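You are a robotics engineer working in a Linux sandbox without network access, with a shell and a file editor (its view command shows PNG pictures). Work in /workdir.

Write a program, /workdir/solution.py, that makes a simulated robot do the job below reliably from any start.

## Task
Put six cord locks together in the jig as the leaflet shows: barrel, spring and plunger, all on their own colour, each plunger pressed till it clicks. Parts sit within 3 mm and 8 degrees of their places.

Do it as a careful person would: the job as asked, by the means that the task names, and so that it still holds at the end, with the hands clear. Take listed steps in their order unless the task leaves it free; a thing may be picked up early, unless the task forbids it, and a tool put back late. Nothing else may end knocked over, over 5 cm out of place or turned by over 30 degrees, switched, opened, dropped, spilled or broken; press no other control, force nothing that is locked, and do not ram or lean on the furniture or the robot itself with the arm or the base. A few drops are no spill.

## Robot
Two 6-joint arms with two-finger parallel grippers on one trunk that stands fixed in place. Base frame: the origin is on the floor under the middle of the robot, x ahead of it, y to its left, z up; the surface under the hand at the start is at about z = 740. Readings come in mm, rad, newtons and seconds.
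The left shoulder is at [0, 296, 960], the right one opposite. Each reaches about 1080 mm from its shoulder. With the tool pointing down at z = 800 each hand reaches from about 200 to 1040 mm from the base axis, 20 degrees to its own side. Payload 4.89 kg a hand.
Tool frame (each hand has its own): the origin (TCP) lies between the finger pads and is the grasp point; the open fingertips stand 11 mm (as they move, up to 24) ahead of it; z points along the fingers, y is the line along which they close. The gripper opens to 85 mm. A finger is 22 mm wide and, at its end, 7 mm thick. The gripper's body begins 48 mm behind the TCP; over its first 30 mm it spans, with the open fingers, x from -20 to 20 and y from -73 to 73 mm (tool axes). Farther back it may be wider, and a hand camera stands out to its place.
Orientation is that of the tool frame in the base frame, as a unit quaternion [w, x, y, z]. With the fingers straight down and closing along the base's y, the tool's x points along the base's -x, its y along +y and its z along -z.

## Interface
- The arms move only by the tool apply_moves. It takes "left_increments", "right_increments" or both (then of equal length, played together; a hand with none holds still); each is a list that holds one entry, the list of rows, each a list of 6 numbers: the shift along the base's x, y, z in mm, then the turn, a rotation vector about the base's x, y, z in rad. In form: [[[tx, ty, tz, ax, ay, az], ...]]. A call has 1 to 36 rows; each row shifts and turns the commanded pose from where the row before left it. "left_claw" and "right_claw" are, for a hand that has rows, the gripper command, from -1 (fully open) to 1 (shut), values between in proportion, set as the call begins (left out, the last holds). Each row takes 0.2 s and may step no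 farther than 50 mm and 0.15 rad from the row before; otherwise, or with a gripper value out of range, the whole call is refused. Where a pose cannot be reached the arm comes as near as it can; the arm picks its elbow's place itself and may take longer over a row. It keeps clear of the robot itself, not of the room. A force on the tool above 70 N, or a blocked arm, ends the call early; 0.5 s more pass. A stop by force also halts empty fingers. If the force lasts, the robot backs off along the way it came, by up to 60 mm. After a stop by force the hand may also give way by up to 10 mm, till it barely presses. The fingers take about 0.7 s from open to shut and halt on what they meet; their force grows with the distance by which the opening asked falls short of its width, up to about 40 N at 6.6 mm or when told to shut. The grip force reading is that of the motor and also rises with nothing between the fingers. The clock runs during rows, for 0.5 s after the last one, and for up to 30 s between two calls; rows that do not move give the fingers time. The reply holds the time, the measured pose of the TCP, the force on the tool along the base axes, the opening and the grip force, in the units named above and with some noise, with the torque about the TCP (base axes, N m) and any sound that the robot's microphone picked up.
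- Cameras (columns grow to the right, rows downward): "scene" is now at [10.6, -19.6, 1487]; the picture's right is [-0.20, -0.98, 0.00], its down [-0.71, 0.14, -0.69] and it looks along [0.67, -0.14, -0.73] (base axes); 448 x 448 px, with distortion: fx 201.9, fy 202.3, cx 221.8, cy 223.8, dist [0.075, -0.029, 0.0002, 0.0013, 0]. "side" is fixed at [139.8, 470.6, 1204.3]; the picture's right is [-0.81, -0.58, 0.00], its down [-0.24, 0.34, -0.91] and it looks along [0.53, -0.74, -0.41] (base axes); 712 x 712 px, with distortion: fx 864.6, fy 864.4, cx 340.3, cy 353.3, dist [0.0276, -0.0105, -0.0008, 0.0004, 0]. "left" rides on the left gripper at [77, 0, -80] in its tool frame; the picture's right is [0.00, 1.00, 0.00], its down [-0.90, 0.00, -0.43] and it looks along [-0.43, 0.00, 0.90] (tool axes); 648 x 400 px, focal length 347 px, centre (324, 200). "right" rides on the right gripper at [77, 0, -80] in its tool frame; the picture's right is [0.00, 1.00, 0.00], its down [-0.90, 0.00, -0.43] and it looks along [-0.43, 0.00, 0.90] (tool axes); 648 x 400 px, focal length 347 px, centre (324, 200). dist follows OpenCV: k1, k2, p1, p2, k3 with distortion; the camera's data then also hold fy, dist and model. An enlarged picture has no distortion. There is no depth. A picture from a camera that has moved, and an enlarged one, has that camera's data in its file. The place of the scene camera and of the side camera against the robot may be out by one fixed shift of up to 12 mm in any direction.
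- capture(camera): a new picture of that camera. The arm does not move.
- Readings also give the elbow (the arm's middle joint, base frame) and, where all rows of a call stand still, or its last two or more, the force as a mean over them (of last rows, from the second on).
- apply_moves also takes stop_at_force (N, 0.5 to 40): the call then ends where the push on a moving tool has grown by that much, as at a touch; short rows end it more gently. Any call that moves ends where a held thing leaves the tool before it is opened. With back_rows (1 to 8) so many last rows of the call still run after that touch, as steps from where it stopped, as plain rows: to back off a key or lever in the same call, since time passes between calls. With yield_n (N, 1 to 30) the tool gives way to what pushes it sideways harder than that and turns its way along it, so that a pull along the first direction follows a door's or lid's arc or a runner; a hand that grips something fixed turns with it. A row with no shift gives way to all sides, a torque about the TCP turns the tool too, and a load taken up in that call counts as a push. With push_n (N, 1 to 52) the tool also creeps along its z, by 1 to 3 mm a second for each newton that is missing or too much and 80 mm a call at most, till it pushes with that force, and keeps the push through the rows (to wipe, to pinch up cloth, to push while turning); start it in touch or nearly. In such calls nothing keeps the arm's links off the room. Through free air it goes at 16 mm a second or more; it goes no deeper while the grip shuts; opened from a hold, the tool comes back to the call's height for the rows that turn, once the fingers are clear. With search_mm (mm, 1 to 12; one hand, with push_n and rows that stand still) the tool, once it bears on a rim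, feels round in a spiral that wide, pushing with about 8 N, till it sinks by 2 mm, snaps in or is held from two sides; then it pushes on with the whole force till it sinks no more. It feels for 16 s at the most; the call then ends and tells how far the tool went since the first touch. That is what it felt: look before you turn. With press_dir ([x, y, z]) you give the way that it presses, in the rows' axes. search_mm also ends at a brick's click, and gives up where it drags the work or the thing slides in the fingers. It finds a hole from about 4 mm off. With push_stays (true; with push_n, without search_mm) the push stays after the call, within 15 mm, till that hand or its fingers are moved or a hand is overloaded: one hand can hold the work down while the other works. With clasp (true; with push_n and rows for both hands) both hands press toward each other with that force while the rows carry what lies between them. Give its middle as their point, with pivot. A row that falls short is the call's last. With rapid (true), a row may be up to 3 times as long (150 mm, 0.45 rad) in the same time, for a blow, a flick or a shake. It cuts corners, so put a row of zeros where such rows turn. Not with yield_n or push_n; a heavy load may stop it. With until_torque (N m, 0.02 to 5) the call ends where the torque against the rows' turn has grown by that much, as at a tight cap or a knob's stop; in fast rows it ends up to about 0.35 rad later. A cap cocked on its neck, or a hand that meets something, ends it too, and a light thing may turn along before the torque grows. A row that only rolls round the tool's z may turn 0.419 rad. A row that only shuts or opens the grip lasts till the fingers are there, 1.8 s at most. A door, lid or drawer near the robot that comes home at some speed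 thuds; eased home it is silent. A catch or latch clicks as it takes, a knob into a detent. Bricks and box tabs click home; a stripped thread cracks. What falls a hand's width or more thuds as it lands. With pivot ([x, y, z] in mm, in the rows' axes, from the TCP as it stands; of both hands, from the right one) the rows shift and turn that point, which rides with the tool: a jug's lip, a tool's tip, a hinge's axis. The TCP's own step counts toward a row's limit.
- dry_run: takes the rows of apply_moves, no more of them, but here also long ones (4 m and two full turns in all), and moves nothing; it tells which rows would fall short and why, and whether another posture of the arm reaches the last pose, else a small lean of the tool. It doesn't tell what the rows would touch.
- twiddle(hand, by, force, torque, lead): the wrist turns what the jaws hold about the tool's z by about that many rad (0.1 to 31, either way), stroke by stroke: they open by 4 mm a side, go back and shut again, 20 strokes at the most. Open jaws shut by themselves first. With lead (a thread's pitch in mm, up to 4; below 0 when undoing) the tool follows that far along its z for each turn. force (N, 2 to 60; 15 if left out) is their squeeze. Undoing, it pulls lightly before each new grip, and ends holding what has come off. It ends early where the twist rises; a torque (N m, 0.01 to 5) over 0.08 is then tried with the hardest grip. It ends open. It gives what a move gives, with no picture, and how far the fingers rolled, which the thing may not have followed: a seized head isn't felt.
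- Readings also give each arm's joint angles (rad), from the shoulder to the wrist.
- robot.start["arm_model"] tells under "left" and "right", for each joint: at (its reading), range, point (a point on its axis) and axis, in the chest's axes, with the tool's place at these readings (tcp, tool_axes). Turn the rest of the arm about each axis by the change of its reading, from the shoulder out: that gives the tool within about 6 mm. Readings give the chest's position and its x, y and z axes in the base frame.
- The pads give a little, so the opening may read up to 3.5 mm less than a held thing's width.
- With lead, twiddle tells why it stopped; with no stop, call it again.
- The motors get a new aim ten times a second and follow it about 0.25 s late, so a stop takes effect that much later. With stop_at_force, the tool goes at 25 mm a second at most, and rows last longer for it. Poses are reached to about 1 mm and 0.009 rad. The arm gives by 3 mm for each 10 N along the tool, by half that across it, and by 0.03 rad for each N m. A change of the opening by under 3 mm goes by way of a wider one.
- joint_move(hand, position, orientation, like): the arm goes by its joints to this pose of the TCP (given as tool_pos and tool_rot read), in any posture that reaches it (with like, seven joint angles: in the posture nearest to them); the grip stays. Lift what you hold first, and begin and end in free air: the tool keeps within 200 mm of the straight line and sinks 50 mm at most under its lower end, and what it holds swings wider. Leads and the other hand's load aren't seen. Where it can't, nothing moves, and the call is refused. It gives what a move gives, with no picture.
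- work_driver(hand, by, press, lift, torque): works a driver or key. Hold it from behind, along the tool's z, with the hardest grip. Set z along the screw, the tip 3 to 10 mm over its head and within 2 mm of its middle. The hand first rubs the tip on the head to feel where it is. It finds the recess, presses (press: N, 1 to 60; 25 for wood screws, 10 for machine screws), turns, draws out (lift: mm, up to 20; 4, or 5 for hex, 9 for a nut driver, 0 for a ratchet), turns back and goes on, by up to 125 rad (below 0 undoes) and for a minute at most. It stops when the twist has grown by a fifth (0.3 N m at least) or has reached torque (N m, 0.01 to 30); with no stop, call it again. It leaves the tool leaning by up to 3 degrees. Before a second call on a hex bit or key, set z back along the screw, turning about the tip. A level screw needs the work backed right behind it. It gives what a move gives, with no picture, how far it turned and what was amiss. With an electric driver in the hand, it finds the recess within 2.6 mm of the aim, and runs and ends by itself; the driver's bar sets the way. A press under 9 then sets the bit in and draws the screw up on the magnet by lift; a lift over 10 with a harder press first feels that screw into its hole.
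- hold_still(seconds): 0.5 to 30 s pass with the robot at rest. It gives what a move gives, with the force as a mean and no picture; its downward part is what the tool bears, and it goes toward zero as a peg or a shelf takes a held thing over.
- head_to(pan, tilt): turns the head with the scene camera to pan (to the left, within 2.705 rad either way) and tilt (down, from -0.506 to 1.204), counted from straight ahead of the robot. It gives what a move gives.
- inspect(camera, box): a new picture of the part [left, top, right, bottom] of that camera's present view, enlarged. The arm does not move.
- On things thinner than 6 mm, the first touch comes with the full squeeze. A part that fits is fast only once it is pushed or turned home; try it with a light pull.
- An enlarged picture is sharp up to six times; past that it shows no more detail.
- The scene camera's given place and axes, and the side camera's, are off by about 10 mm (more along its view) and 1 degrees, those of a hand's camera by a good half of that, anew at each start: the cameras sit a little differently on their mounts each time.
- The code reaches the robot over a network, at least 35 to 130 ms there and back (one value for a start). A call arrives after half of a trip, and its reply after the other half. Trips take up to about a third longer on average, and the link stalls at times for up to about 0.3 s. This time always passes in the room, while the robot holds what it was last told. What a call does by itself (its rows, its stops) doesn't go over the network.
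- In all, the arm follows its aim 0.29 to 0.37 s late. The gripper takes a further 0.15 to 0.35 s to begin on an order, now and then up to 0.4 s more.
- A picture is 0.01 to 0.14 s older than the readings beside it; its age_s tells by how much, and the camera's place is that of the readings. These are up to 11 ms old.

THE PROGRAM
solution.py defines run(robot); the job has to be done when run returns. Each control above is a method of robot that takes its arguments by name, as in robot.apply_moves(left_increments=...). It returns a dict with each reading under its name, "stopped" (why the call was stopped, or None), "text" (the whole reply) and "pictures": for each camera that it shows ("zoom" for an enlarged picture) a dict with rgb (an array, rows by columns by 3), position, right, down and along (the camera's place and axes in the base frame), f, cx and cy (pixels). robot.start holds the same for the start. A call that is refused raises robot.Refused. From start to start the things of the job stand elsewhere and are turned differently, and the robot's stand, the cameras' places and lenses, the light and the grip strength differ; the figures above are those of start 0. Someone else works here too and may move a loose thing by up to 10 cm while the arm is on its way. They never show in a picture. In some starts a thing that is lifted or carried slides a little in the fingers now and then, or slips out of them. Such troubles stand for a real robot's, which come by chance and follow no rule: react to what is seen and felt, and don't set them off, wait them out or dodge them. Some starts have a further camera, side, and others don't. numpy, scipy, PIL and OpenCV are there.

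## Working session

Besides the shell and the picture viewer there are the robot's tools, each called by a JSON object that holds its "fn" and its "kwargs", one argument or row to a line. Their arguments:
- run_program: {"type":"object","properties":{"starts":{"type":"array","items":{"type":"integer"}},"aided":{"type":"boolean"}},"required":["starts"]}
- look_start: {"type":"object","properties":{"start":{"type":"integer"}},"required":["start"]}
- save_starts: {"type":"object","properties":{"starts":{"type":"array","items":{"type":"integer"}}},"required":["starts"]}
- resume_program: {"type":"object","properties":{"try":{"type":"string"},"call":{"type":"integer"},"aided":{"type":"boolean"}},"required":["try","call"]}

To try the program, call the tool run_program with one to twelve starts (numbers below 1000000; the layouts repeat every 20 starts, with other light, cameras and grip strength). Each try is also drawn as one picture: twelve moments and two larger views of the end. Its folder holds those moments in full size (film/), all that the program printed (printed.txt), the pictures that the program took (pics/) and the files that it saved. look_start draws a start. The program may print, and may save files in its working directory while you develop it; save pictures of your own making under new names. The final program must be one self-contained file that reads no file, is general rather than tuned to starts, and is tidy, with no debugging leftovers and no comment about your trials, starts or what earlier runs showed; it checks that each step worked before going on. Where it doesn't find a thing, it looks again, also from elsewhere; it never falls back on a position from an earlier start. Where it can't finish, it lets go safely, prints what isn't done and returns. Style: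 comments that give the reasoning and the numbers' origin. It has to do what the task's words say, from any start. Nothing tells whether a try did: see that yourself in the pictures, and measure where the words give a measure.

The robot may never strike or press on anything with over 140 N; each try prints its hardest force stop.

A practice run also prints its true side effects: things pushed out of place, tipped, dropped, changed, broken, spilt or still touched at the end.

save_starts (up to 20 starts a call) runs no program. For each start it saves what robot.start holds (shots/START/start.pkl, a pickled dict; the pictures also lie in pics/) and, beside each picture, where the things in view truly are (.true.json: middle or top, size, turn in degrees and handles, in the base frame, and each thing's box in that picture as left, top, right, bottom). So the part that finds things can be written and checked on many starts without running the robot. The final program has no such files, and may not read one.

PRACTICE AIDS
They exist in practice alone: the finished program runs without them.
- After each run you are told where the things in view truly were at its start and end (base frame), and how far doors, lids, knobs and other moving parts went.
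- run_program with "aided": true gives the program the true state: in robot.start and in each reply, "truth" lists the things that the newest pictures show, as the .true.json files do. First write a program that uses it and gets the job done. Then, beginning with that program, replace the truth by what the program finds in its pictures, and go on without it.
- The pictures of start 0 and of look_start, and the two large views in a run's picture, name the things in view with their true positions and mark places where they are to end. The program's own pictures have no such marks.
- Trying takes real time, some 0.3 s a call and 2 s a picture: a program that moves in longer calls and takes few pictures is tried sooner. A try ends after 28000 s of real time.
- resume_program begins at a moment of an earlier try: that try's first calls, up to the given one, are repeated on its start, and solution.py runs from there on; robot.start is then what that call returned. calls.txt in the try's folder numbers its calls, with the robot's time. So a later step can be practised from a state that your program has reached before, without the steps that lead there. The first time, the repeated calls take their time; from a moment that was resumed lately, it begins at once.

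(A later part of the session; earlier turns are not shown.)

```bash
cd /workdir && cat src/10_base.py src/20_hand.py src/30_jig.py
```

```text
"""Put six cord locks together in the jig: all barrels, then all springs, then all plungers.

The right hand does the work and its camera does the looking. Lengths are in mm, angles in rad,
forces in N. A pose is a 4 x 4 matrix in the base frame. Sizes of the jig, the parts and the
gripper come from the robot's description or were measured in rectified close-up pictures.
"""
from collections import Counter
from dataclasses import dataclass
from functools import cache, cached_property
from itertools import product

import cv2
import numpy as np
from scipy.fft import irfft2, next_fast_len, rfft2
from scipy.ndimage import distance_transform_edt, map_coordinates
from scipy.spatial.transform import Rotation

DEG = np.pi / 180
UP = np.array([0.0, 0.0, 1.0])
NOMINAL_TABLE = 740.0  # from the robot's description; the calibration measures the true height

# The jig's own frame lies on the table under its middle: x away from the robot, y along the labels.
JIG_HALF = (52.0, 78.0)
JIG_TOP = 16.0
POCKET_FLOOR = 6.0
POCKET_ROWS = (-26.0, 26.0)
POCKET_COLUMNS = (-52.0, 0.0, 52.0)
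LABEL_HALF = (6.25, 21.1)


class Stuck(Exception):
    """The job cannot go on."""


# ---------------------------------------------------------------------------------------- geometry

def unit(vectors):
    return vectors / np.linalg.norm(vectors, axis=-1, keepdims=True)


def pose_of(position=(0, 0, 0), turn=(0, 0, 0)):
    """The pose at a position, turned by a rotation vector."""
    pose = np.eye(4)
    pose[:3, :3] = Rotation.from_rotvec(turn).as_matrix()
    pose[:3, 3] = position
    return pose


def flat_pose(x, y, z, yaw):
    return pose_of((x, y, z), yaw * UP)


def yaw_of(pose):
    return np.arctan2(pose[1, 0], pose[0, 0])


def to_world(pose, points):
    return np.asarray(points, float) @ pose[:3, :3].T + pose[:3, 3]


def to_local(pose, points):
    return (np.asarray(points, float) - pose[:3, 3]) @ pose[:3, :3]


def shifted(pose, shift):
    return pose_of(shift) @ pose


def step_between(start, end):
    """Shift and rotation vector, in the base's axes, that lead from one pose to the other."""
    turn = Rotation.from_matrix(end[:3, :3] @ start[:3, :3].T).as_rotvec()
    return np.r_[end[:3, 3] - start[:3, 3], turn]


def tool_pose(position, yaw, lean=(0, 0)):
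    """Fingers down, the camera on the side opposite to `yaw`, then leant about a level axis."""
    return pose_of(position, (*lean, 0)) @ flat_pose(0, 0, 0, yaw) @ np.diag([-1.0, 1, -1, 1])


def yaw_and_lean(pose):
    """The inverse of tool_pose."""
    axis = np.cross(-UP, pose[:3, 2])
    lean = axis / np.sinc(np.arccos(np.clip(-pose[2, 2], -1, 1)) / np.pi)
    upright = pose_of(turn=-lean) @ pose
    return np.arctan2(-upright[1, 0], -upright[0, 0]), lean[:2]


def wrapped(angle, period=2 * np.pi):
    return (angle + period / 2) % period - period / 2


def lattice(xs, ys, zs):
    return np.stack(np.meshgrid(xs, ys, zs, indexing="ij"), -1).reshape(-1, 3)


def within(reach, step):
    """Values from -reach to reach."""
    return np.arange(-reach, reach + step / 2, step)


def rectangle_edges(half, spacing, corner):
    """Points along a level rectangle, leaving out its corners, and their outward normals."""
    points, normals = [], []
    for axis, side in product((0, 1), (-1, 1)):
        reach = half[1 - axis] - corner
        for along in np.linspace(-reach, reach, int(2 * reach / spacing) + 2):
            point, normal = np.zeros(3), np.zeros(3)
            point[axis], point[1 - axis], normal[axis] = side * half[axis], along, side
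            points.append(point)
            normals.append(normal)
    return np.array(points), np.array(normals)


def robust_fit(misfit, spread, softnesses):
    """The changes, each expected within its `spread`, that bring `misfit(changes)` nearest zero.

    One Gauss-Newton step is made for each softness; errors well above it count as outliers.
    """
    changes = np.zeros(len(spread))
    for softness in softnesses:
        errors = misfit(changes * spread)
        slopes = np.array([misfit((changes + nudge) * spread) - errors for nudge in np.eye(len(spread)) / 100]) * 100
        weighted = slopes / (softness ** 2 + errors ** 2)
        changes -= np.linalg.solve(weighted @ slopes.T + np.eye(len(spread)), weighted @ errors + changes)
    return changes * spread
# ------------------------------------------------------------------------------ cameras and the arm

# The hand camera's nominal place in the tool frame: (77, 0, -80), pitched 25.5 degrees inward.
CAMERA = pose_of((77, 0, -80), (0, -25.5 * DEG, 0)) @ flat_pose(0, 0, 0, 90 * DEG)
FOCAL, FRAME = 347.1, np.array([648, 400])
OPEN = 85.0


def tip_depth(opening):
    """How far the fingertips stand ahead of the TCP; measured by touching a table with them."""
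    return float(np.interp(opening, (0, 20, 30, 43, 61, 85), (24.2, 24.2, 23.6, 22, 18.8, 11)))


def finger_boxes(opening):
    """Pads, the ribs behind them, knuckles and palm as (low corner, high corner) in the tool frame, on the +y side."""
    y, z = opening / 2, tip_depth(opening)
    return [((-11, y, z - 38), (11, y + 7, z)),
            ((-7, y + 7, z - 38), (7, y + 14, z - 7)),
            ((-14, y, z - 52), (14, y + 22, z - 36)),
            ((-20, 0, -78), (20, 52 + opening / 4, z - 52))]


@cache
def hand_points(opening):
    """Points that fill the gripper and its camera, in the tool frame; closest at the fingertips."""
    boxes = finger_boxes(opening) + [((-55, 0, -125), (100, 25, -78))]
    half = np.vstack([list(product(*(np.linspace(a, b, int((b - a) / spacing) + 2) for a, b in zip(*box))))
                      for box, spacing in zip(boxes, (3.7, 7.5, 12, 16, 26))])
    return np.vstack([half, half * (1, -1, 1)])


def blurred(image, sigma):
    return cv2.GaussianBlur(image, (0, 0), sigma)


class Picture:
    """A picture without distortion and the pose of its camera."""

    def __init__(self, shot):
        self.rgb = shot["rgb"]
        self.focal = shot["f"]
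        self.centre = np.array([shot["cx"], shot["cy"]]) - 0.5  # counted from the first pixel's middle
        left, _, right = np.linalg.svd(np.column_stack([shot[k] for k in ("right", "down", "along")]))
        self.nominal = pose_of(shot["position"])
        self.nominal[:3, :3] = left @ right
        self.pose = self.nominal
        self.hidden = np.zeros(self.rgb.shape[:2], bool)
        self.balance = np.ones(3)

    @property
    def eye(self):
        return self.pose[:3, 3]

    def remount(self, error):
        """Allow for the camera sitting off its nominal place by a shift and a rotation vector."""
        self.pose = self.nominal @ pose_of(error[:3], error[3:])

    def pixels(self, points):
        local = to_local(self.pose, points)
        return local[..., :2] / np.maximum(local[..., 2:], 1) * self.focal + self.centre

    def on_level(self, pixels, z):
        """Where the rays through these pixels meet the level plane at height z."""
        flat = (np.asarray(pixels, float) - self.centre) / self.focal
        rays = flat @ self.pose[:3, :2].T + self.pose[:3, 2]
        return self.eye + rays * (z - self.eye[2]) / rays[..., 2:]

    def scale(self, point):
        """Pixels for each mm at a point."""
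        return self.focal / to_local(self.pose, point)[2]

    def sample(self, image, points):
        """An image of this picture's size, read at a 2-D array of points; NaN where it is unseen."""
        where = self.pixels(points).astype(np.float32)
        known = image.astype(np.float32)
        known[self.hidden] = np.nan
        return cv2.remap(known, where, None, cv2.INTER_LINEAR, borderValue=(np.nan,) * 3)

    def hide(self, points, margin):
        """Mark what a convex body covers, and `margin` mm round it, as unseen."""
        if to_local(self.pose, points)[:, 2].min() > 10:
            outline = cv2.convexHull(self.pixels(points).round().astype(np.int32))
            mask = cv2.fillConvexPoly(np.zeros(self.hidden.shape, np.uint8), outline, 1)
            cv2.polylines(mask, [outline], True, 1, int(2 * margin * self.scale(points.mean(0))) + 3)
            self.hidden |= mask > 0

    def hide_fingers(self, tool, opening):
        for (low, high), side in product(finger_boxes(opening), (-1, 1)):
            self.hide(to_world(tool, np.array(list(product(*zip(low, high)))) * (1, side, 1)), 0.7)

    @cached_property
    def shades(self):
        """The logarithms of red, green and blue, balanced, as shares of the picture's usual brightness."""
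        rgb = blurred((self.rgb * self.balance).astype(np.float32), 0.7) + 6  # 6: the grain
        return np.log(rgb / np.median(rgb.max(2)[~self.hidden]))


class Linkage:
    """Where the right arm's joints lie for a pose of the tool, in the posture that it starts in."""

    def __init__(self, start):
        model = start["arm_model"]["right"]
        base, _, _, elbow, wrist, knuckle, flange = np.array(model["point"]) + start["chest position"]
        across, outward, along = model["axis"][1], -np.array(model["axis"][5]), model["tool_axes"][2]
        tcp = np.add(model["tcp"], start["chest position"])
        self.base = base
        self.upper_arm = np.linalg.norm(np.cross(elbow - base, across))
        self.forearm = np.linalg.norm(wrist - elbow)
        self.wrist_offset = np.linalg.norm(knuckle - wrist)
        self.tool_offset = (knuckle - base) @ across
        self.wrist_length = abs((flange - knuckle) @ outward)
        self.tool_length = (tcp - knuckle) @ along
        self.roll_limit = model["range"][6][1] - 0.1

    def solve(self, tool):
        """The last joint's angle and the links as (end, end, radius); None if out of reach."""
        along = tool[:3, 2]
        hub = tool[:3, 3] - self.tool_length * along
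        x, y, _ = hub - self.base
        if np.hypot(x, y) < self.tool_offset + 90:
            return None
        pan = np.arctan2(y, x) - np.arcsin(self.tool_offset / np.hypot(x, y))
        across = np.array([-np.sin(pan), np.cos(pan), 0])
        outward = unit(np.cross(along, across))
        knuckle = hub - self.wrist_length * outward
        wrist = knuckle - self.wrist_offset * across
        shoulder = self.base + ((wrist - self.base) @ across) * across
        span = np.linalg.norm(wrist - shoulder)
        # Nearly stretched or folded, the arm moves badly: keep 12 mm and about 10 degrees away.
        if not 190 < span < self.upper_arm + self.forearm - 12:
            return None
        line = (wrist - shoulder) / span
        reach = (span ** 2 + self.upper_arm ** 2 - self.forearm ** 2) / (2 * span)
        elbow = shoulder + reach * line + np.sqrt(self.upper_arm ** 2 - reach ** 2) * np.cross(line, across)
        roll = np.arctan2(-tool[:3, 0] @ np.cross(outward, along), -tool[:3, 0] @ outward)
        # The housings are those of a UR5e: 40 mm in radius, 55 at the elbow, 20 mm past each joint.
        links = [(elbow + 20 * across, elbow + 140 * across, 58), (elbow, wrist, 42),
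                 (wrist - 20 * across, knuckle, 42), (knuckle - 20 * outward, hub, 42),
                 (hub - 20 * along, tool[:3, 3] - 118 * along, 43)]
        return (roll, links) if abs(roll) < self.roll_limit else None

    def path(self, start, end):
        """Poses from start to end, one for each row; the hand never rolls through its end stop."""
        (yaw0, lean0), (yaw1, lean1) = yaw_and_lean(start), yaw_and_lean(end)
        turn = wrapped(yaw1 - yaw0)
        ends = self.solve(start), self.solve(end)
        if None not in ends:
            roll = ends[1][0] - ends[0][0]
            turn = roll + wrapped(turn - roll)
        shift = end[:3, 3] - start[:3, 3]
        # 35 mm and 0.13 rad for each row keep within the controller's 50 mm and 0.15 rad.
        rows = max(np.linalg.norm(shift) / 35, (abs(turn) + np.linalg.norm(lean1 - lean0)) / 0.13)
        return [tool_pose(start[:3, 3] + t * shift, yaw0 + t * turn, lean0 + t * (lean1 - lean0))
                for t in np.linspace(0, 1, int(rows) + 2)[1:]]


class Hand:
    """The right hand. Each move starts from the measured pose, which takes out the joints' play."""

    def __init__(self, robot):
        self.robot = robot
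        self.reply = robot.start
        self.linkage = Linkage(robot.start)
        self.mount_error = np.zeros(6)
        self.balance = np.ones(3)
        self.heard = ""

    @property
    def pose(self):
        w, x, y, z = self.reply["right_tool_rot"]
        return pose_of(self.reply["right_tool_pos"], Rotation.from_quat([x, y, z, w]).as_rotvec())

    @property
    def opening(self):
        return self.reply["right_width"]

    @property
    def force(self):
        return np.array(self.reply["right_force"])

    def send(self, rows, **options):
        """Play rows, 36 to a call. Tells whether they all ran without a stop."""
        rows = np.array(rows, float).tolist()
        for first in range(0, len(rows), 36):
            self.reply = self.robot.apply_moves(right_increments=[rows[first:first + 36]], **options)
            self.heard += str(self.reply.get("heard", ""))
            if self.reply["stopped"]:
                return False
        return True

    def follow(self, *legs, rest=0, **options):
        """Go along paths, with a still row between them so that no corner is cut."""
        rows, last = [], self.pose
        for leg in legs:
            rows += [step_between(a, b) for a, b in zip([last] + leg, leg)] + [np.zeros(6)]
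            last = leg[-1]
        return self.send(rows[:-1] + [np.zeros(6)] * rest, **options)

    def move(self, goal, **options):
        return self.follow(self.linkage.path(self.pose, goal), **options)

    def settle(self, position, tolerance):
        """Trim the position. The arm moves in steps of 1 mm, so a close fit takes several tries."""
        for _ in range(12):
            error = position - self.pose[:3, 3]
            if np.all(abs(error) < (tolerance, tolerance, tolerance + 0.4)):
                break
            self.send([np.r_[np.clip(0.7 * error, -20, 20), 0, 0, 0]])

    def feel(self, shift, force, step):
        """Creep by a shift, `step` mm to a row. Tells whether a push of `force` stopped it."""
        count = int(np.linalg.norm(shift) / step) + 1
        return not self.send([np.r_[shift, 0, 0, 0] / count] * count, stop_at_force=force)

    def set_opening(self, width):
        """The command is linear in the opening: 1 is shut, 0 is 42 mm, -1 is fully open."""
        self.send([np.zeros(6)], right_claw=float(np.clip(1 - width / 41.8, -1, 1)))

    def picture(self, point=None, span=None):
        """A picture from the hand at rest; with a point, enlarged to `span` mm high round it."""
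        if point is None:
            shot = self.robot.capture(camera="right")["pictures"]["right"]
        else:
            local = to_local(self.pose @ CAMERA @ pose_of(*np.split(self.mount_error, 2)), point)
            half = FRAME / 2 * np.clip(span * FOCAL / local[2] / FRAME[1], 1 / 6, 1)
            middle = np.clip(FRAME / 2 + FOCAL * local[:2] / local[2], half, FRAME - half)
            box = np.r_[middle - half, middle + half].round().astype(int).tolist()
            shot = self.robot.inspect(camera="right", box=box)["pictures"]["zoom"]
        picture = Picture(shot)
        # The picture's axes are finer than the tool's quaternion, but its position strays by about
        # 1 mm from the tool's readings, by which the hand is steered; so that is taken from them.
        tool = picture.nominal @ np.linalg.inv(CAMERA)
        tool[:3, 3] = self.pose[:3, 3]
        picture.nominal = tool @ CAMERA
        picture.balance = self.balance
        picture.remount(self.mount_error)
        picture.hide_fingers(tool, self.opening)
        return picture


def viewing_pose(turned, point, distance, across=0):
    """The tool, turned as given, placed to show a point clear of the fingers, `across` pixels aside."""
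    seen = to_world(turned @ CAMERA, distance * unit(np.array([across, -50, FOCAL])))
    return shifted(turned, point - seen)
# ------------------------------------------------------------------- the jig and the camera's mount

def level_grid(frame, x_range, y_range, z, cell):
    """Base-frame points of a level grid in a frame; the rows run along its x."""
    x, y = np.meshgrid(np.arange(*x_range, cell), np.arange(*y_range, cell), indexing="ij")
    return to_world(frame, np.stack([x, y, np.full_like(x, z)], -1))


def match_pattern(sample, pattern, frame, reach, yaws, cell):
    """Slide and turn a level pattern near a frame. Gives the best correlation and its pose.

    `sample(points)` tells what is seen at points, `pattern(x, y)` what is expected within 100 mm
    of the pattern's middle. Both give NaN where they have nothing to say.
    """
    span = (-reach - 100, reach + 100 + cell / 2)
    seen = sample(level_grid(frame, span, span, 0, cell))
    known = np.isfinite(seen).astype(np.float32)
    seen = np.nan_to_num(seen)
    near = level_grid(np.eye(4), (-100, 100 + cell / 2), (-100, 100 + cell / 2), 0, cell)
    best = (0.0, frame)
    for yaw in yaws:
        expected = pattern(*to_local(flat_pose(0, 0, 0, yaw), near)[..., :2].transpose(2, 0, 1))
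        used = np.isfinite(expected).astype(np.float32)
        expected = np.nan_to_num(expected).astype(np.float32)
        n, a, b, aa, bb, ab = (cv2.matchTemplate(u, v, cv2.TM_CCORR).astype(float) for u, v in (
            (known, used), (seen, used), (known, expected),
            (seen ** 2, used), (known, expected ** 2), (seen, expected)))
        spread = np.sqrt(np.maximum((n * aa - a * a) * (n * bb - b * b), 0)) + 1e-3 * n * n + 1
        score = np.where(n > 0.6 * used.sum(), (n * ab - a * b) / spread * np.sqrt(abs(n) / used.sum()), 0)
        row, column = np.unravel_index(score.argmax(), score.shape)
        if score[row, column] > best[0]:
            best = (score[row, column], frame @ flat_pose(row * cell - reach, column * cell - reach, 0, yaw))
    return best


def pocket_distance(x, y):
    """How far places on the jig lie outside the nearest pocket, an oval of 28.4 by 20.4."""
    column = y - 52 * np.clip(np.round(y / 52), -1, 1)
    return np.hypot(abs(x) - POCKET_ROWS[1], np.maximum(abs(column) - 4, 0)) - 10.2


def jig_pattern(x, y):
    """The jig's top in the darkest colour channel: a pale plate, dark pockets and labels, wood."""
    pocket = pocket_distance(x, y) < 0.8
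    sticker = (abs(x) < LABEL_HALF[0]) & (abs(wrapped(y, 52)) < LABEL_HALF[1])
    plate = (abs(x) < JIG_HALF[0]) & (abs(y) < JIG_HALF[1])
    around = (abs(x) < JIG_HALF[0] + 14) & (abs(y) < JIG_HALF[1] + 6)
    return np.where(around, plate & ~pocket & ~sticker, np.nan)


def match_jig(picture, jig, reach, yaws, cell):
    """Look for the jig near a guess of its pose. Gives (correlation, pose)."""
    score, top = match_pattern(lambda points: picture.sample(picture.rgb.min(2), points), jig_pattern,
                               shifted(jig, JIG_TOP * UP), reach, yaws, cell)
    return score, shifted(top, -JIG_TOP * UP)


def find_edges(picture, image, pixels, normals, reach):
    """Where an image falls most steeply along each normal, within `reach` pixels, and by how much."""
    steps = np.arange(-np.ceil(reach) - 2, np.ceil(reach) + 2.1, 0.5)
    line = (pixels[:, None] + steps[:, None] * normals[:, None])[..., ::-1].transpose(2, 0, 1)
    known = np.where(picture.hidden, np.nan, image.astype(np.float32))
    profile = map_coordinates(known, line, order=1, cval=np.nan)
    fall = profile[:, :-6] - profile[:, 6:]  # over 3 pixels, the width of a blurred edge
    peak = np.nan_to_num(fall, nan=-np.inf).argmax(1).clip(2, fall.shape[1] - 3)
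    before, at, after = (fall[np.arange(len(fall)), peak + k] for k in (-2, 0, 2))
    offset = steps[peak + 3] + np.clip((after - before) / (2 * np.maximum(2 * at - before - after, 1e-6)), -1, 1)
    found = np.isfinite(offset) & (at >= np.maximum(before, after))
    return pixels + np.nan_to_num(offset)[:, None] * normals, np.where(found, at, 0)


def jig_edges(picture, jig, reach):
    """The labels' edges and the plate's skyline in a picture: (jig points, pixels, normals)."""
    rim, outward = rectangle_edges(JIG_HALF, 5, 3)
    skyline = np.sum((to_local(jig, picture.eye) - rim) * outward, 1) < -15  # no side face shows there
    sticker, normals = rectangle_edges(LABEL_HALF, 2, 3)
    points = np.vstack([rim[skyline]] + [sticker + (0, y, 0) for y in POCKET_COLUMNS]) + JIG_TOP * UP
    darker = np.vstack([outward[skyline]] + [-normals] * 3)
    pixels = picture.pixels(to_world(jig, points))
    tangent = picture.pixels(to_world(jig, points + np.cross(UP, darker))) - pixels
    normals = unit(tangent[:, ::-1] * (1, -1))
    normals *= np.sign(np.sum(normals * (picture.pixels(to_world(jig, points + darker)) - pixels), 1))[:, None]
    found, fall = find_edges(picture, picture.rgb.min(2), pixels, normals, reach * picture.scale(jig[:3, 3]))
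    clear = fall > 0.4 * np.percentile(fall, 80)
    return points[clear], found[clear], normals[clear]


def solve_mount(pictures, jig):
    """The camera's mount error and the jig's pose from several views. Also the misfit, in pixels.

    A mount error turns with the hand while the jig stays, so views at several yaws and tilts
    tell the two apart.
    """
    matches = [(picture, *match_jig(picture, jig, 20, np.arange(-4, 4.1) * DEG, 1.0)) for picture in pictures]
    sightings = [(picture, jig_edges(picture, seen, 2.0)) for picture, score, seen in matches if score > 0.5]
    if len(sightings) < len(pictures):
        return np.zeros(6), jig, np.inf

    def misfit(changes):
        errors = []
        for view, (points, found, normals) in sightings:
            view.remount(changes[:6])
            errors.append(np.sum((view.pixels(to_world(jig @ flat_pose(*changes[6:]), points)) - found) * normals, 1))
        return np.concatenate(errors)

    spread = np.array([6, 6, 6, DEG, DEG, DEG, 20, 20, 10, 4 * DEG])  # the mount is off by 6 mm, 1 degree
    for _ in range(2):
        changes = robust_fit(misfit, spread, np.geomspace(8, 0.4, 12))
        typical = np.median(abs(misfit(changes)))
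        sightings = [(view, jig_edges(view, jig @ flat_pose(*changes[6:]), 1.0)) for view, _ in sightings]
    return changes[:6], jig @ flat_pose(*changes[6:]), typical


def spot_jig(robot):
    """The jig's pose to within 40 mm, from the head camera; the head turns until it shows."""
    ahead = flat_pose(600, -100, NOMINAL_TABLE, 0)
    for pan in (None, -0.4, 0.0, 0.4):
        if pan is not None:
            robot.head_to(pan=pan, tilt=0.9)
        shot = robot.inspect(camera="scene", box=[74, 74, 374, 374])["pictures"]["zoom"]
        score, jig = match_jig(Picture(shot), ahead, 400, np.arange(-30, 31, 5) * DEG, 4.0)
        if score > 0.55:
            return jig
    raise Stuck("the jig is nowhere in view")


def calibrate(hand, jig):
    """Measure the hand camera's mount and colour cast on the jig. Gives its pose and a picture."""
    for distance in (210, 240, 190):
        hand.move(viewing_pose(tool_pose((0, 0, 0), 0), jig[:3, 3], distance + 100), rest=2)
        _, jig = match_jig(hand.picture(), jig, 80, np.arange(-8, 8.1, 2) * DEG, 2.0)
        middle, pictures = to_world(jig, JIG_TOP * UP), []
        for yaw, tilt, across in ((-90, 15, 0), (-90, -15, 0), (90, -15, 0), (90, 15, 0),
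                                  (0, -15, 0), (0, 10, 150), (0, 10, -150), (0, 15, 0)):
            turned = flat_pose(0, 0, 0, yaw * DEG) @ tool_pose((0, 0, 0), 0, (0, tilt * DEG))
            hand.move(viewing_pose(turned, middle, distance, across), rest=2)
            pictures.append(hand.picture(middle, 170))
        mount_error, measured, misfit = solve_mount(pictures, jig)
        if misfit < 0.6:
            picture = pictures[-1]
            bare = to_world(measured, list(product((-45, -11, 11, 45), (-72, -26, 26, 72), [JIG_TOP])))
            plate = np.nanmedian(picture.sample(picture.rgb, bare[None])[0], 0)
            hand.mount_error, hand.balance = mount_error, plate.mean() / plate
            picture.balance = hand.balance
            return measured, picture
    raise Stuck("the jig could not be measured")
```

```bash
cd /workdir && cat src/40_parts.py src/45_seeing.py
```

```text
# ------------------------------------------------------------------------- the parts and their poses

def oval(length, width, z):
    """Points round a level oval with flat sides; it is a circle if length and width are equal."""
    angles = (np.arange(32) + 0.5) * np.pi / 16
    x = np.cos(angles) * width / 2 + np.sign(np.cos(angles)) * (length - width) / 2
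    return np.c_[x, np.sin(angles) * width / 2, np.full(32, z)]


class Shape:
    """Oval slabs (length, width, bottom, top, chamfer) about a part's middle; z is up in the lock."""

    def __init__(self, name, *slabs, cord, grip, seated):
        self.name, self.slabs = name, slabs
        self.cord = cord  # the height of the 7 mm hole for the cord
        self.grip = grip  # how far down the fingertips best reach
        self.seated = seated  # the height of its middle over the table when it is in its place
        self.length, self.width, _, self.top, _ = slabs[-1]
        self.hulls = [np.vstack([oval(length - 2 * inset, width - 2 * inset, z) for inset, z in (
            (chamfer, bottom), (0, bottom + chamfer), (0, top - chamfer), (chamfer, top))])
            for length, width, bottom, top, chamfer in slabs]
        self.points = np.vstack(self.hulls)
        self.radius = np.linalg.norm(self.points, axis=1).max()


BARREL = Shape("barrel", (28, 20, -18, 18, 1.0), cord=6.3, grip=15, seated=24)
SPRING = Shape("spring", (9.4, 9.4, -10, 10, 0.3), cord=None, grip=8, seated=18)
PLUNGER = Shape("plunger", (21, 13, -14, 8, 1.0), (25, 17, 6, 14, 1.0), cord=-7, grip=9, seated=43)
STEPS = (BARREL, SPRING, PLUNGER)
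RIM = BARREL.seated + BARREL.top
COLOURS = ("red", "blue", "black")

# The middle of the spring's wire: a right-handed helix of seven turns, the outer two closed.
COIL = np.array([(4.25 * np.cos(2 * np.pi * turn), 4.25 * np.sin(2 * np.pi * turn),
                  np.interp(turn, (-3.5, -2.5, 2.5, 3.5), (-9.55, -8.85, 8.85, 9.55))) for turn in within(3.5, 1 / 24)])


@dataclass(eq=False)
class Part:
    shape: Shape
    colour: str
    pose: np.ndarray
    parked: bool = False  # whether the hand has stood it on a free place

    def __str__(self):
        return f"{self.colour} {self.shape.name}"

    @property
    def middle(self):
        return self.pose[:3, 3]

    @property
    def foot(self):
        return to_world(self.pose, self.shape.points)[:, 2].min()

    @property
    def tilt(self):
        return np.arccos(np.clip(self.pose[2, 2], -1, 1))

    def at(self, pose):
        return Part(self.shape, self.colour, pose)

    def distance(self, points):
        """How far points lie outside the part."""
        x, y, z = np.moveaxis(to_local(self.pose, points), -1, 0)
        return np.min([slab_distance(np.hypot(np.maximum(abs(x) - (length - width) / 2, 0), y) - width / 2,
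                                     np.maximum(z - top, bottom - z))
                       for length, width, bottom, top, _ in self.shape.slabs], 0)

    def gap(self, other):
        """About how far apart two parts are; below zero where they overlap."""
        return min(a.distance(np.vstack([b.middle, to_world(b.pose, b.shape.points)])).min()
                   for a, b in ((self, other), (other, self)))

    def turned(self, turn):
        """The part, turned about its middle by a rotation vector in its own axes."""
        return self.at(self.pose @ pose_of(turn=turn))


def slab_distance(beside, above):
    """The distance to a prism, from the distances beyond its side and beyond its end."""
    return np.hypot(np.maximum(beside, 0), np.maximum(above, 0)) + np.minimum(np.maximum(beside, above), 0)


def attitude(yaw, tilt):
    return flat_pose(0, 0, 0, yaw * DEG) @ pose_of(turn=(tilt * DEG, 0, 0))
# ---------------------------------------------------------------------------- seeing parts in pictures

# Support for a part: one in clear view has 0.8 to 1.1, a look-alike such as a pocket 0.65 at most.
LIKELY, ENOUGH, SURE = 0.5, 0.68, 0.8


def disc(diameter):
    return cv2.getStructuringElement(cv2.MORPH_ELLIPSE, (2 * int(diameter / 2) + 1,) * 2)


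def likeness(shades, colour):
    """How much each pixel looks like a part of this colour: 0 not at all, about 1 fully.

    Each ramp runs from the most that wood, trays and shadows show to the least that a part shows.
    """
    red, green, blue = np.moveaxis(shades, -1, 0)
    if colour == "red":
        return np.interp(red - green, (0.4, 0.8), (0, 1))
    if colour == "blue":
        return np.interp(blue - red, (0.1, 0.5), (0, 1))
    if colour == "black":  # dark and, unlike a shadow on wood, without a hue
        hue = np.ptp(shades, axis=-1)
        return np.interp(-shades.max(-1) - 0.7 * hue, (-0.3, 1.6), (0, 1.4)) * np.interp(hue, (0.35, 0.7), (1, 0))
    return 2 * (blue - red)  # steel has no colour of its own, but is bluer than what it lies on


def coils(shades, scale):
    """From 0 to 1, how much each pixel lies among thin lines, bluish or dark, at `scale` pixels a mm."""
    red, _, blue = cv2.split(np.exp(shades))
    lines = np.maximum(cv2.morphologyEx(blue, cv2.MORPH_TOPHAT, disc(5)),
                       cv2.morphologyEx(red, cv2.MORPH_BLACKHAT, disc(5)))
    lines = np.interp(lines, (0.06, 0.2), (0, 255)).astype(np.uint8)
    # Closing fills a spring's coil, 8 mm wide inside; opening then removes single lines such as edges.
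    filled = cv2.morphologyEx(lines, cv2.MORPH_CLOSE, disc(8.5 * scale))
    return cv2.morphologyEx(filled, cv2.MORPH_OPEN, disc(5 * scale)) / 255


def traits(shades, tint, contrast):
    """What a picture and a sketch are compared by: the edges' directions and the steps in a tint.

    Doubling an edge's angle makes it count the same whichever of its sides is the brighter, and its
    strength is capped, so that neither the light nor the background matters.
    """
    down, right = np.gradient(blurred(shades, 0.7).reshape(*tint.shape, -1), axis=(0, 1))
    strength = np.sum(down ** 2 + right ** 2, 2) + 0.08 ** 2  # 0.08 damps the grain
    layers = (np.sum(right ** 2 - down ** 2, 2) / strength, np.sum(2 * right * down, 2) / strength,
              0.7 * np.tanh((tint - blurred(tint, 5.7)) / contrast))
    return np.array([blurred(layer, 1.0) for layer in layers])


class Window:
    """A picture round a part, in cells of `cell` mm, with room for the part to be shifted."""

    def __init__(self, picture, part, shifts, cell):
        self.picture, self.half = picture, int(part.shape.radius / cell) + 11
        self.centre, self.zoom = picture.pixels(part.middle), 1 / (cell * picture.scale(part.middle))
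        steps = self.cells(part.middle + shifts).round().astype(int) - self.half
        self.places = tuple((steps - steps.min(0)).T[::-1])
        warp = np.c_[np.eye(2) * self.zoom, self.half - steps.min(0) - self.centre * self.zoom]
        size = [next_fast_len(int(span) + 2 * self.half, True) for span in np.ptp(steps, axis=0)]
        shades = cv2.warpAffine(blurred(picture.shades, 0.3 / self.zoom), warp, size, borderMode=cv2.BORDER_REPLICATE)
        self.seen = cv2.warpAffine(np.uint8(~picture.hidden), warp, size) > 0
        self.tint = likeness(shades, part.colour).astype(np.float32)
        self.traits = traits(shades, self.tint, 0.12) * self.seen
        self.spectrum = rfft2(self.traits)
        energy = cv2.blur(np.sum(self.traits ** 2, 0), (2 * self.half,) * 2, anchor=(0, 0))
        self.norms = np.sqrt(energy[self.places] + 1e-3)

    def cells(self, points):
        return (self.picture.pixels(points) - self.centre) * self.zoom + self.half

    def sketch(self, part):
        """The traits of a part as it would look from here, and the cells that it would cover."""
        def line(points):
            return (16 * self.cells(to_world(part.pose, points))).astype(np.int32)

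        shape, eye = part.shape, to_local(part.pose, self.picture.eye)
        canvas, cover = np.zeros((2, 2 * self.half, 2 * self.half), np.uint8)
        if shape is SPRING:
            canvas = cv2.polylines(cover, [line(COIL)], False, 100, 3, cv2.LINE_AA, 4)
        else:
            for hull in shape.hulls[::1 if eye[2] > 0 else -1]:  # the nearer slab is painted last
                faces = [(cover, hull, 100), (canvas, hull, 100), (canvas, hull[-32:] if eye[2] > 0 else hull[:32], 125)]
                side = np.copysign(shape.slabs[0][1] / 2, eye[1])
                if hull is shape.hulls[0] and eye[1] / side > 1:
                    faces.append((canvas, oval(7, 7, side)[:, (0, 2, 1)] + shape.cord * UP, 60))
                if shape is BARREL and eye[2] > shape.top:
                    faces.append((canvas, oval(22, 14, shape.top), 60))
                for image, points, shade in faces:
                    cv2.fillConvexPoly(image, cv2.convexHull(line(points)), shade, cv2.LINE_AA, 4)
        return traits(canvas / np.float32(100), cover / np.float32(100), 0.35), cover > 50

    def correlation(self, part):
        """For each of the shifts, how well a part fits."""
        drawn, size = self.sketch(part)[0], self.seen.shape
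        products = irfft2(np.sum(self.spectrum * rfft2(drawn, size).conj(), 0), size)
        return products[self.places] / (self.norms * np.linalg.norm(drawn) * 2 * self.half)


def ranked(pictures, parts, shifts, cell, floor=-np.inf):
    """Parts with one middle, each at the best of some shifts that leaves it over a floor; the best first."""
    windows = [Window(picture, parts[0], shifts, cell) for picture in pictures]
    fits = []
    for part in parts:
        scores = sum(window.correlation(part) for window in windows) - (part.foot + shifts[:, 2] < floor)
        fits.append((scores.max(), part.at(shifted(part.pose, shifts[scores.argmax()]))))
    return [part for _, part in sorted(fits, key=lambda fit: -fit[0])]


def fine_cell(part):
    """The size of the cells that show a part's details: a spring's wire is 0.8 mm thick."""
    return 0.21 if part.shape is SPRING else 0.35


def support(part, pictures):
    """How much of a part's sketch shows in some pictures: about 1 if it is there, and of its colour."""
    shares = []
    for picture in pictures:
        window = Window(picture, part, np.zeros((1, 3)), fine_cell(part))
        drawn, cover = window.sketch(part)
        size = len(cover)
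        seen, edges = window.seen[:size, :size], np.sum(drawn[:2] ** 2, 0)
        share = np.sum(drawn[:2] * window.traits[:2, :size, :size]) / max(edges[seen].sum(), edges.sum() / 2)
        if part.shape is SPRING:
            shares.append(share / 0.72)  # a wire is too thin to give full edges
        else:
            shares.append(share * (np.sum(window.tint[:size, :size][cover & seen] - 0.4) > 0))
    return np.mean(shares)


def refined(pictures, part, axes, steps, cell):
    """A part, turned about some of its axes by steps of so many degrees, and shifted, to fit better."""
    for step in steps:
        # Turned about its length, a spring changes its looks only slowly.
        turns = np.multiply(axes, step * DEG) * (1, 1, 6 if part.shape is SPRING else 1)
        part = ranked(pictures, [part.turned(turn) for turn in (np.zeros(3), *turns, *-turns)],
                      lattice(*[within(5 * cell, cell / 2)] * 3), cell)[0]
    return part


def recognise(pictures, colour, spot, floor):
    """The part of a colour that fits best near a spot, over a floor's height, and its support."""
    shapes, reach, cell, rolls, leans = (BARREL, PLUNGER), 18, 1.0, (0, 90), (15, 40, 65, 115, 145, 180)
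    if colour == "steel":
        shapes, reach, cell, rolls, leans = (SPRING,), 7, 0.25, (0, 90, 180, 270), (20, 45, 68)
    shifts = lattice(within(reach, reach / 14), within(reach, reach / 14), np.arange(3, 40, 0.6) + floor - spot[2])
    best, most = None, 0.0
    # Most parts stand and some lie; one that has fallen onto a rim or into a pocket may lean any way.
    for tilts, circle, axes, tries in (((0,), 90, [UP], 2), ((90,), 360, np.eye(3), 2), (leans, 360, np.eye(3), 4)):
        guesses = [Part(shape, colour, shifted(attitude(yaw, tilt) @ attitude(roll, 0), spot))
                   for shape, tilt, yaw, roll in product(shapes, tilts, range(0, circle, 18), rolls)]
        for part in ranked(pictures, guesses, shifts, cell, floor - 3)[:tries]:
            part = refined(pictures, part, axes, (8, 8, 5, 5), 0.7 * cell)
            part = refined(pictures, part, axes, (3, 2, 1.5, 1), fine_cell(part))
            if part.shape is BARREL and part.tilt > 0:  # its ends differ only in the details
                part = ranked(pictures, [part, part.turned((np.pi, 0, 0))], np.zeros((1, 3)), fine_cell(part))[0]
            share = support(part, pictures) - 0.03 * (part.tilt > 0)  # a free tilt always fits a little better
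            if share > most and part.foot > floor - 2.5:
                best, most = part, share
            if most > SURE:
                return best, most
    return best, most


def confirm(part, picture, tolerance):
    """A part, shifted level to fit a new picture; None unless it shows within `tolerance` mm."""
    found = ranked([picture], [part], lattice(within(4, 0.1), within(4, 0.1), 0), 0.21)[0]
    shows = support(found, [picture]) > LIKELY
    return found if shows and np.linalg.norm(found.middle - part.middle) < tolerance else None


def look_into(barrel, picture):
    """What a barrel holds, seen from above: "nothing", a "spring" in its well, or "something" else."""
    brightest, darkest = np.exp(picture.shades.max(2)), np.exp(picture.shades.min(2))
    bore = to_world(barrel.pose, lattice(within(7, 0.4), within(4.8, 0.4), BARREL.top))[None]
    rim = to_world(barrel.pose, oval(25, 17, BARREL.top))[None]
    # An open bore is at most half as bright as the rim; steel in it is paler than any of the plastics.
    if np.median(picture.sample(brightest, bore)) > 0.75 * np.median(picture.sample(brightest, rim)):
        return "something"
    usual, pale = np.percentile(picture.sample(darkest, bore), (50, 95))
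    if pale - usual < 0.26:
        return "nothing"
    # A spring in its well shows its whole top coil as a pale ring in the middle; a leaning one doesn't.
    coil = oval(8.4, 8.4, SPRING.seated - BARREL.seated + 9)
    rings = picture.sample(darkest, to_world(barrel.pose, coil + lattice(within(1.2, 0.2), within(1.2, 0.2), 0)[:, None]))
    return "spring" if np.percentile(rings, 15, axis=1).max() > (usual + pale) / 2 else "something"


def slide(held, before, after):
    """How far a part, given in the tool's frame, has slid between two pictures from the hand.

    The directions of edges are compared, as they stay when the light or the background changes.
    """
    def edges(picture, shifts):
        tool = picture.nominal @ np.linalg.inv(CAMERA)
        scale = picture.scale(to_world(tool, held.middle))
        image = cv2.GaussianBlur(np.log(picture.rgb.astype(np.float32) + 12), (0, 0), 0.12 * scale)
        slope = (np.gradient(image, axis=0) + 1j * np.gradient(image, axis=1)) * scale
        doubled = np.sum(slope ** 2, 2) / (np.sum(abs(slope) ** 2, 2) + 0.16)  # 0.16 damps the grain
        image = np.dstack([doubled.real, doubled.imag])
        seen = picture.sample(image - cv2.GaussianBlur(image, (0, 0), scale), to_world(tool, face + shifts[:, None]))
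        return unit(np.nan_to_num(seen).reshape(len(shifts), -1) + 1e-9)

    shape = held.shape
    if shape is SPRING:
        face = held.middle + lattice(0, within(3.5, 0.5), within(12, 0.3))
    else:
        face = held.middle + lattice(within(15, 0.3), within(12, 0.6), -shape.top)
        face = face[held.distance(face) < 0.8]
    shifts = lattice(within(6, 0.25), 0, within(6, 0.5))
    match = edges(after, shifts) @ edges(before, np.zeros((1, 3)))[0]
    return np.linalg.norm(shifts[match.argmax()]) if match.max() > 0.25 else np.inf
```

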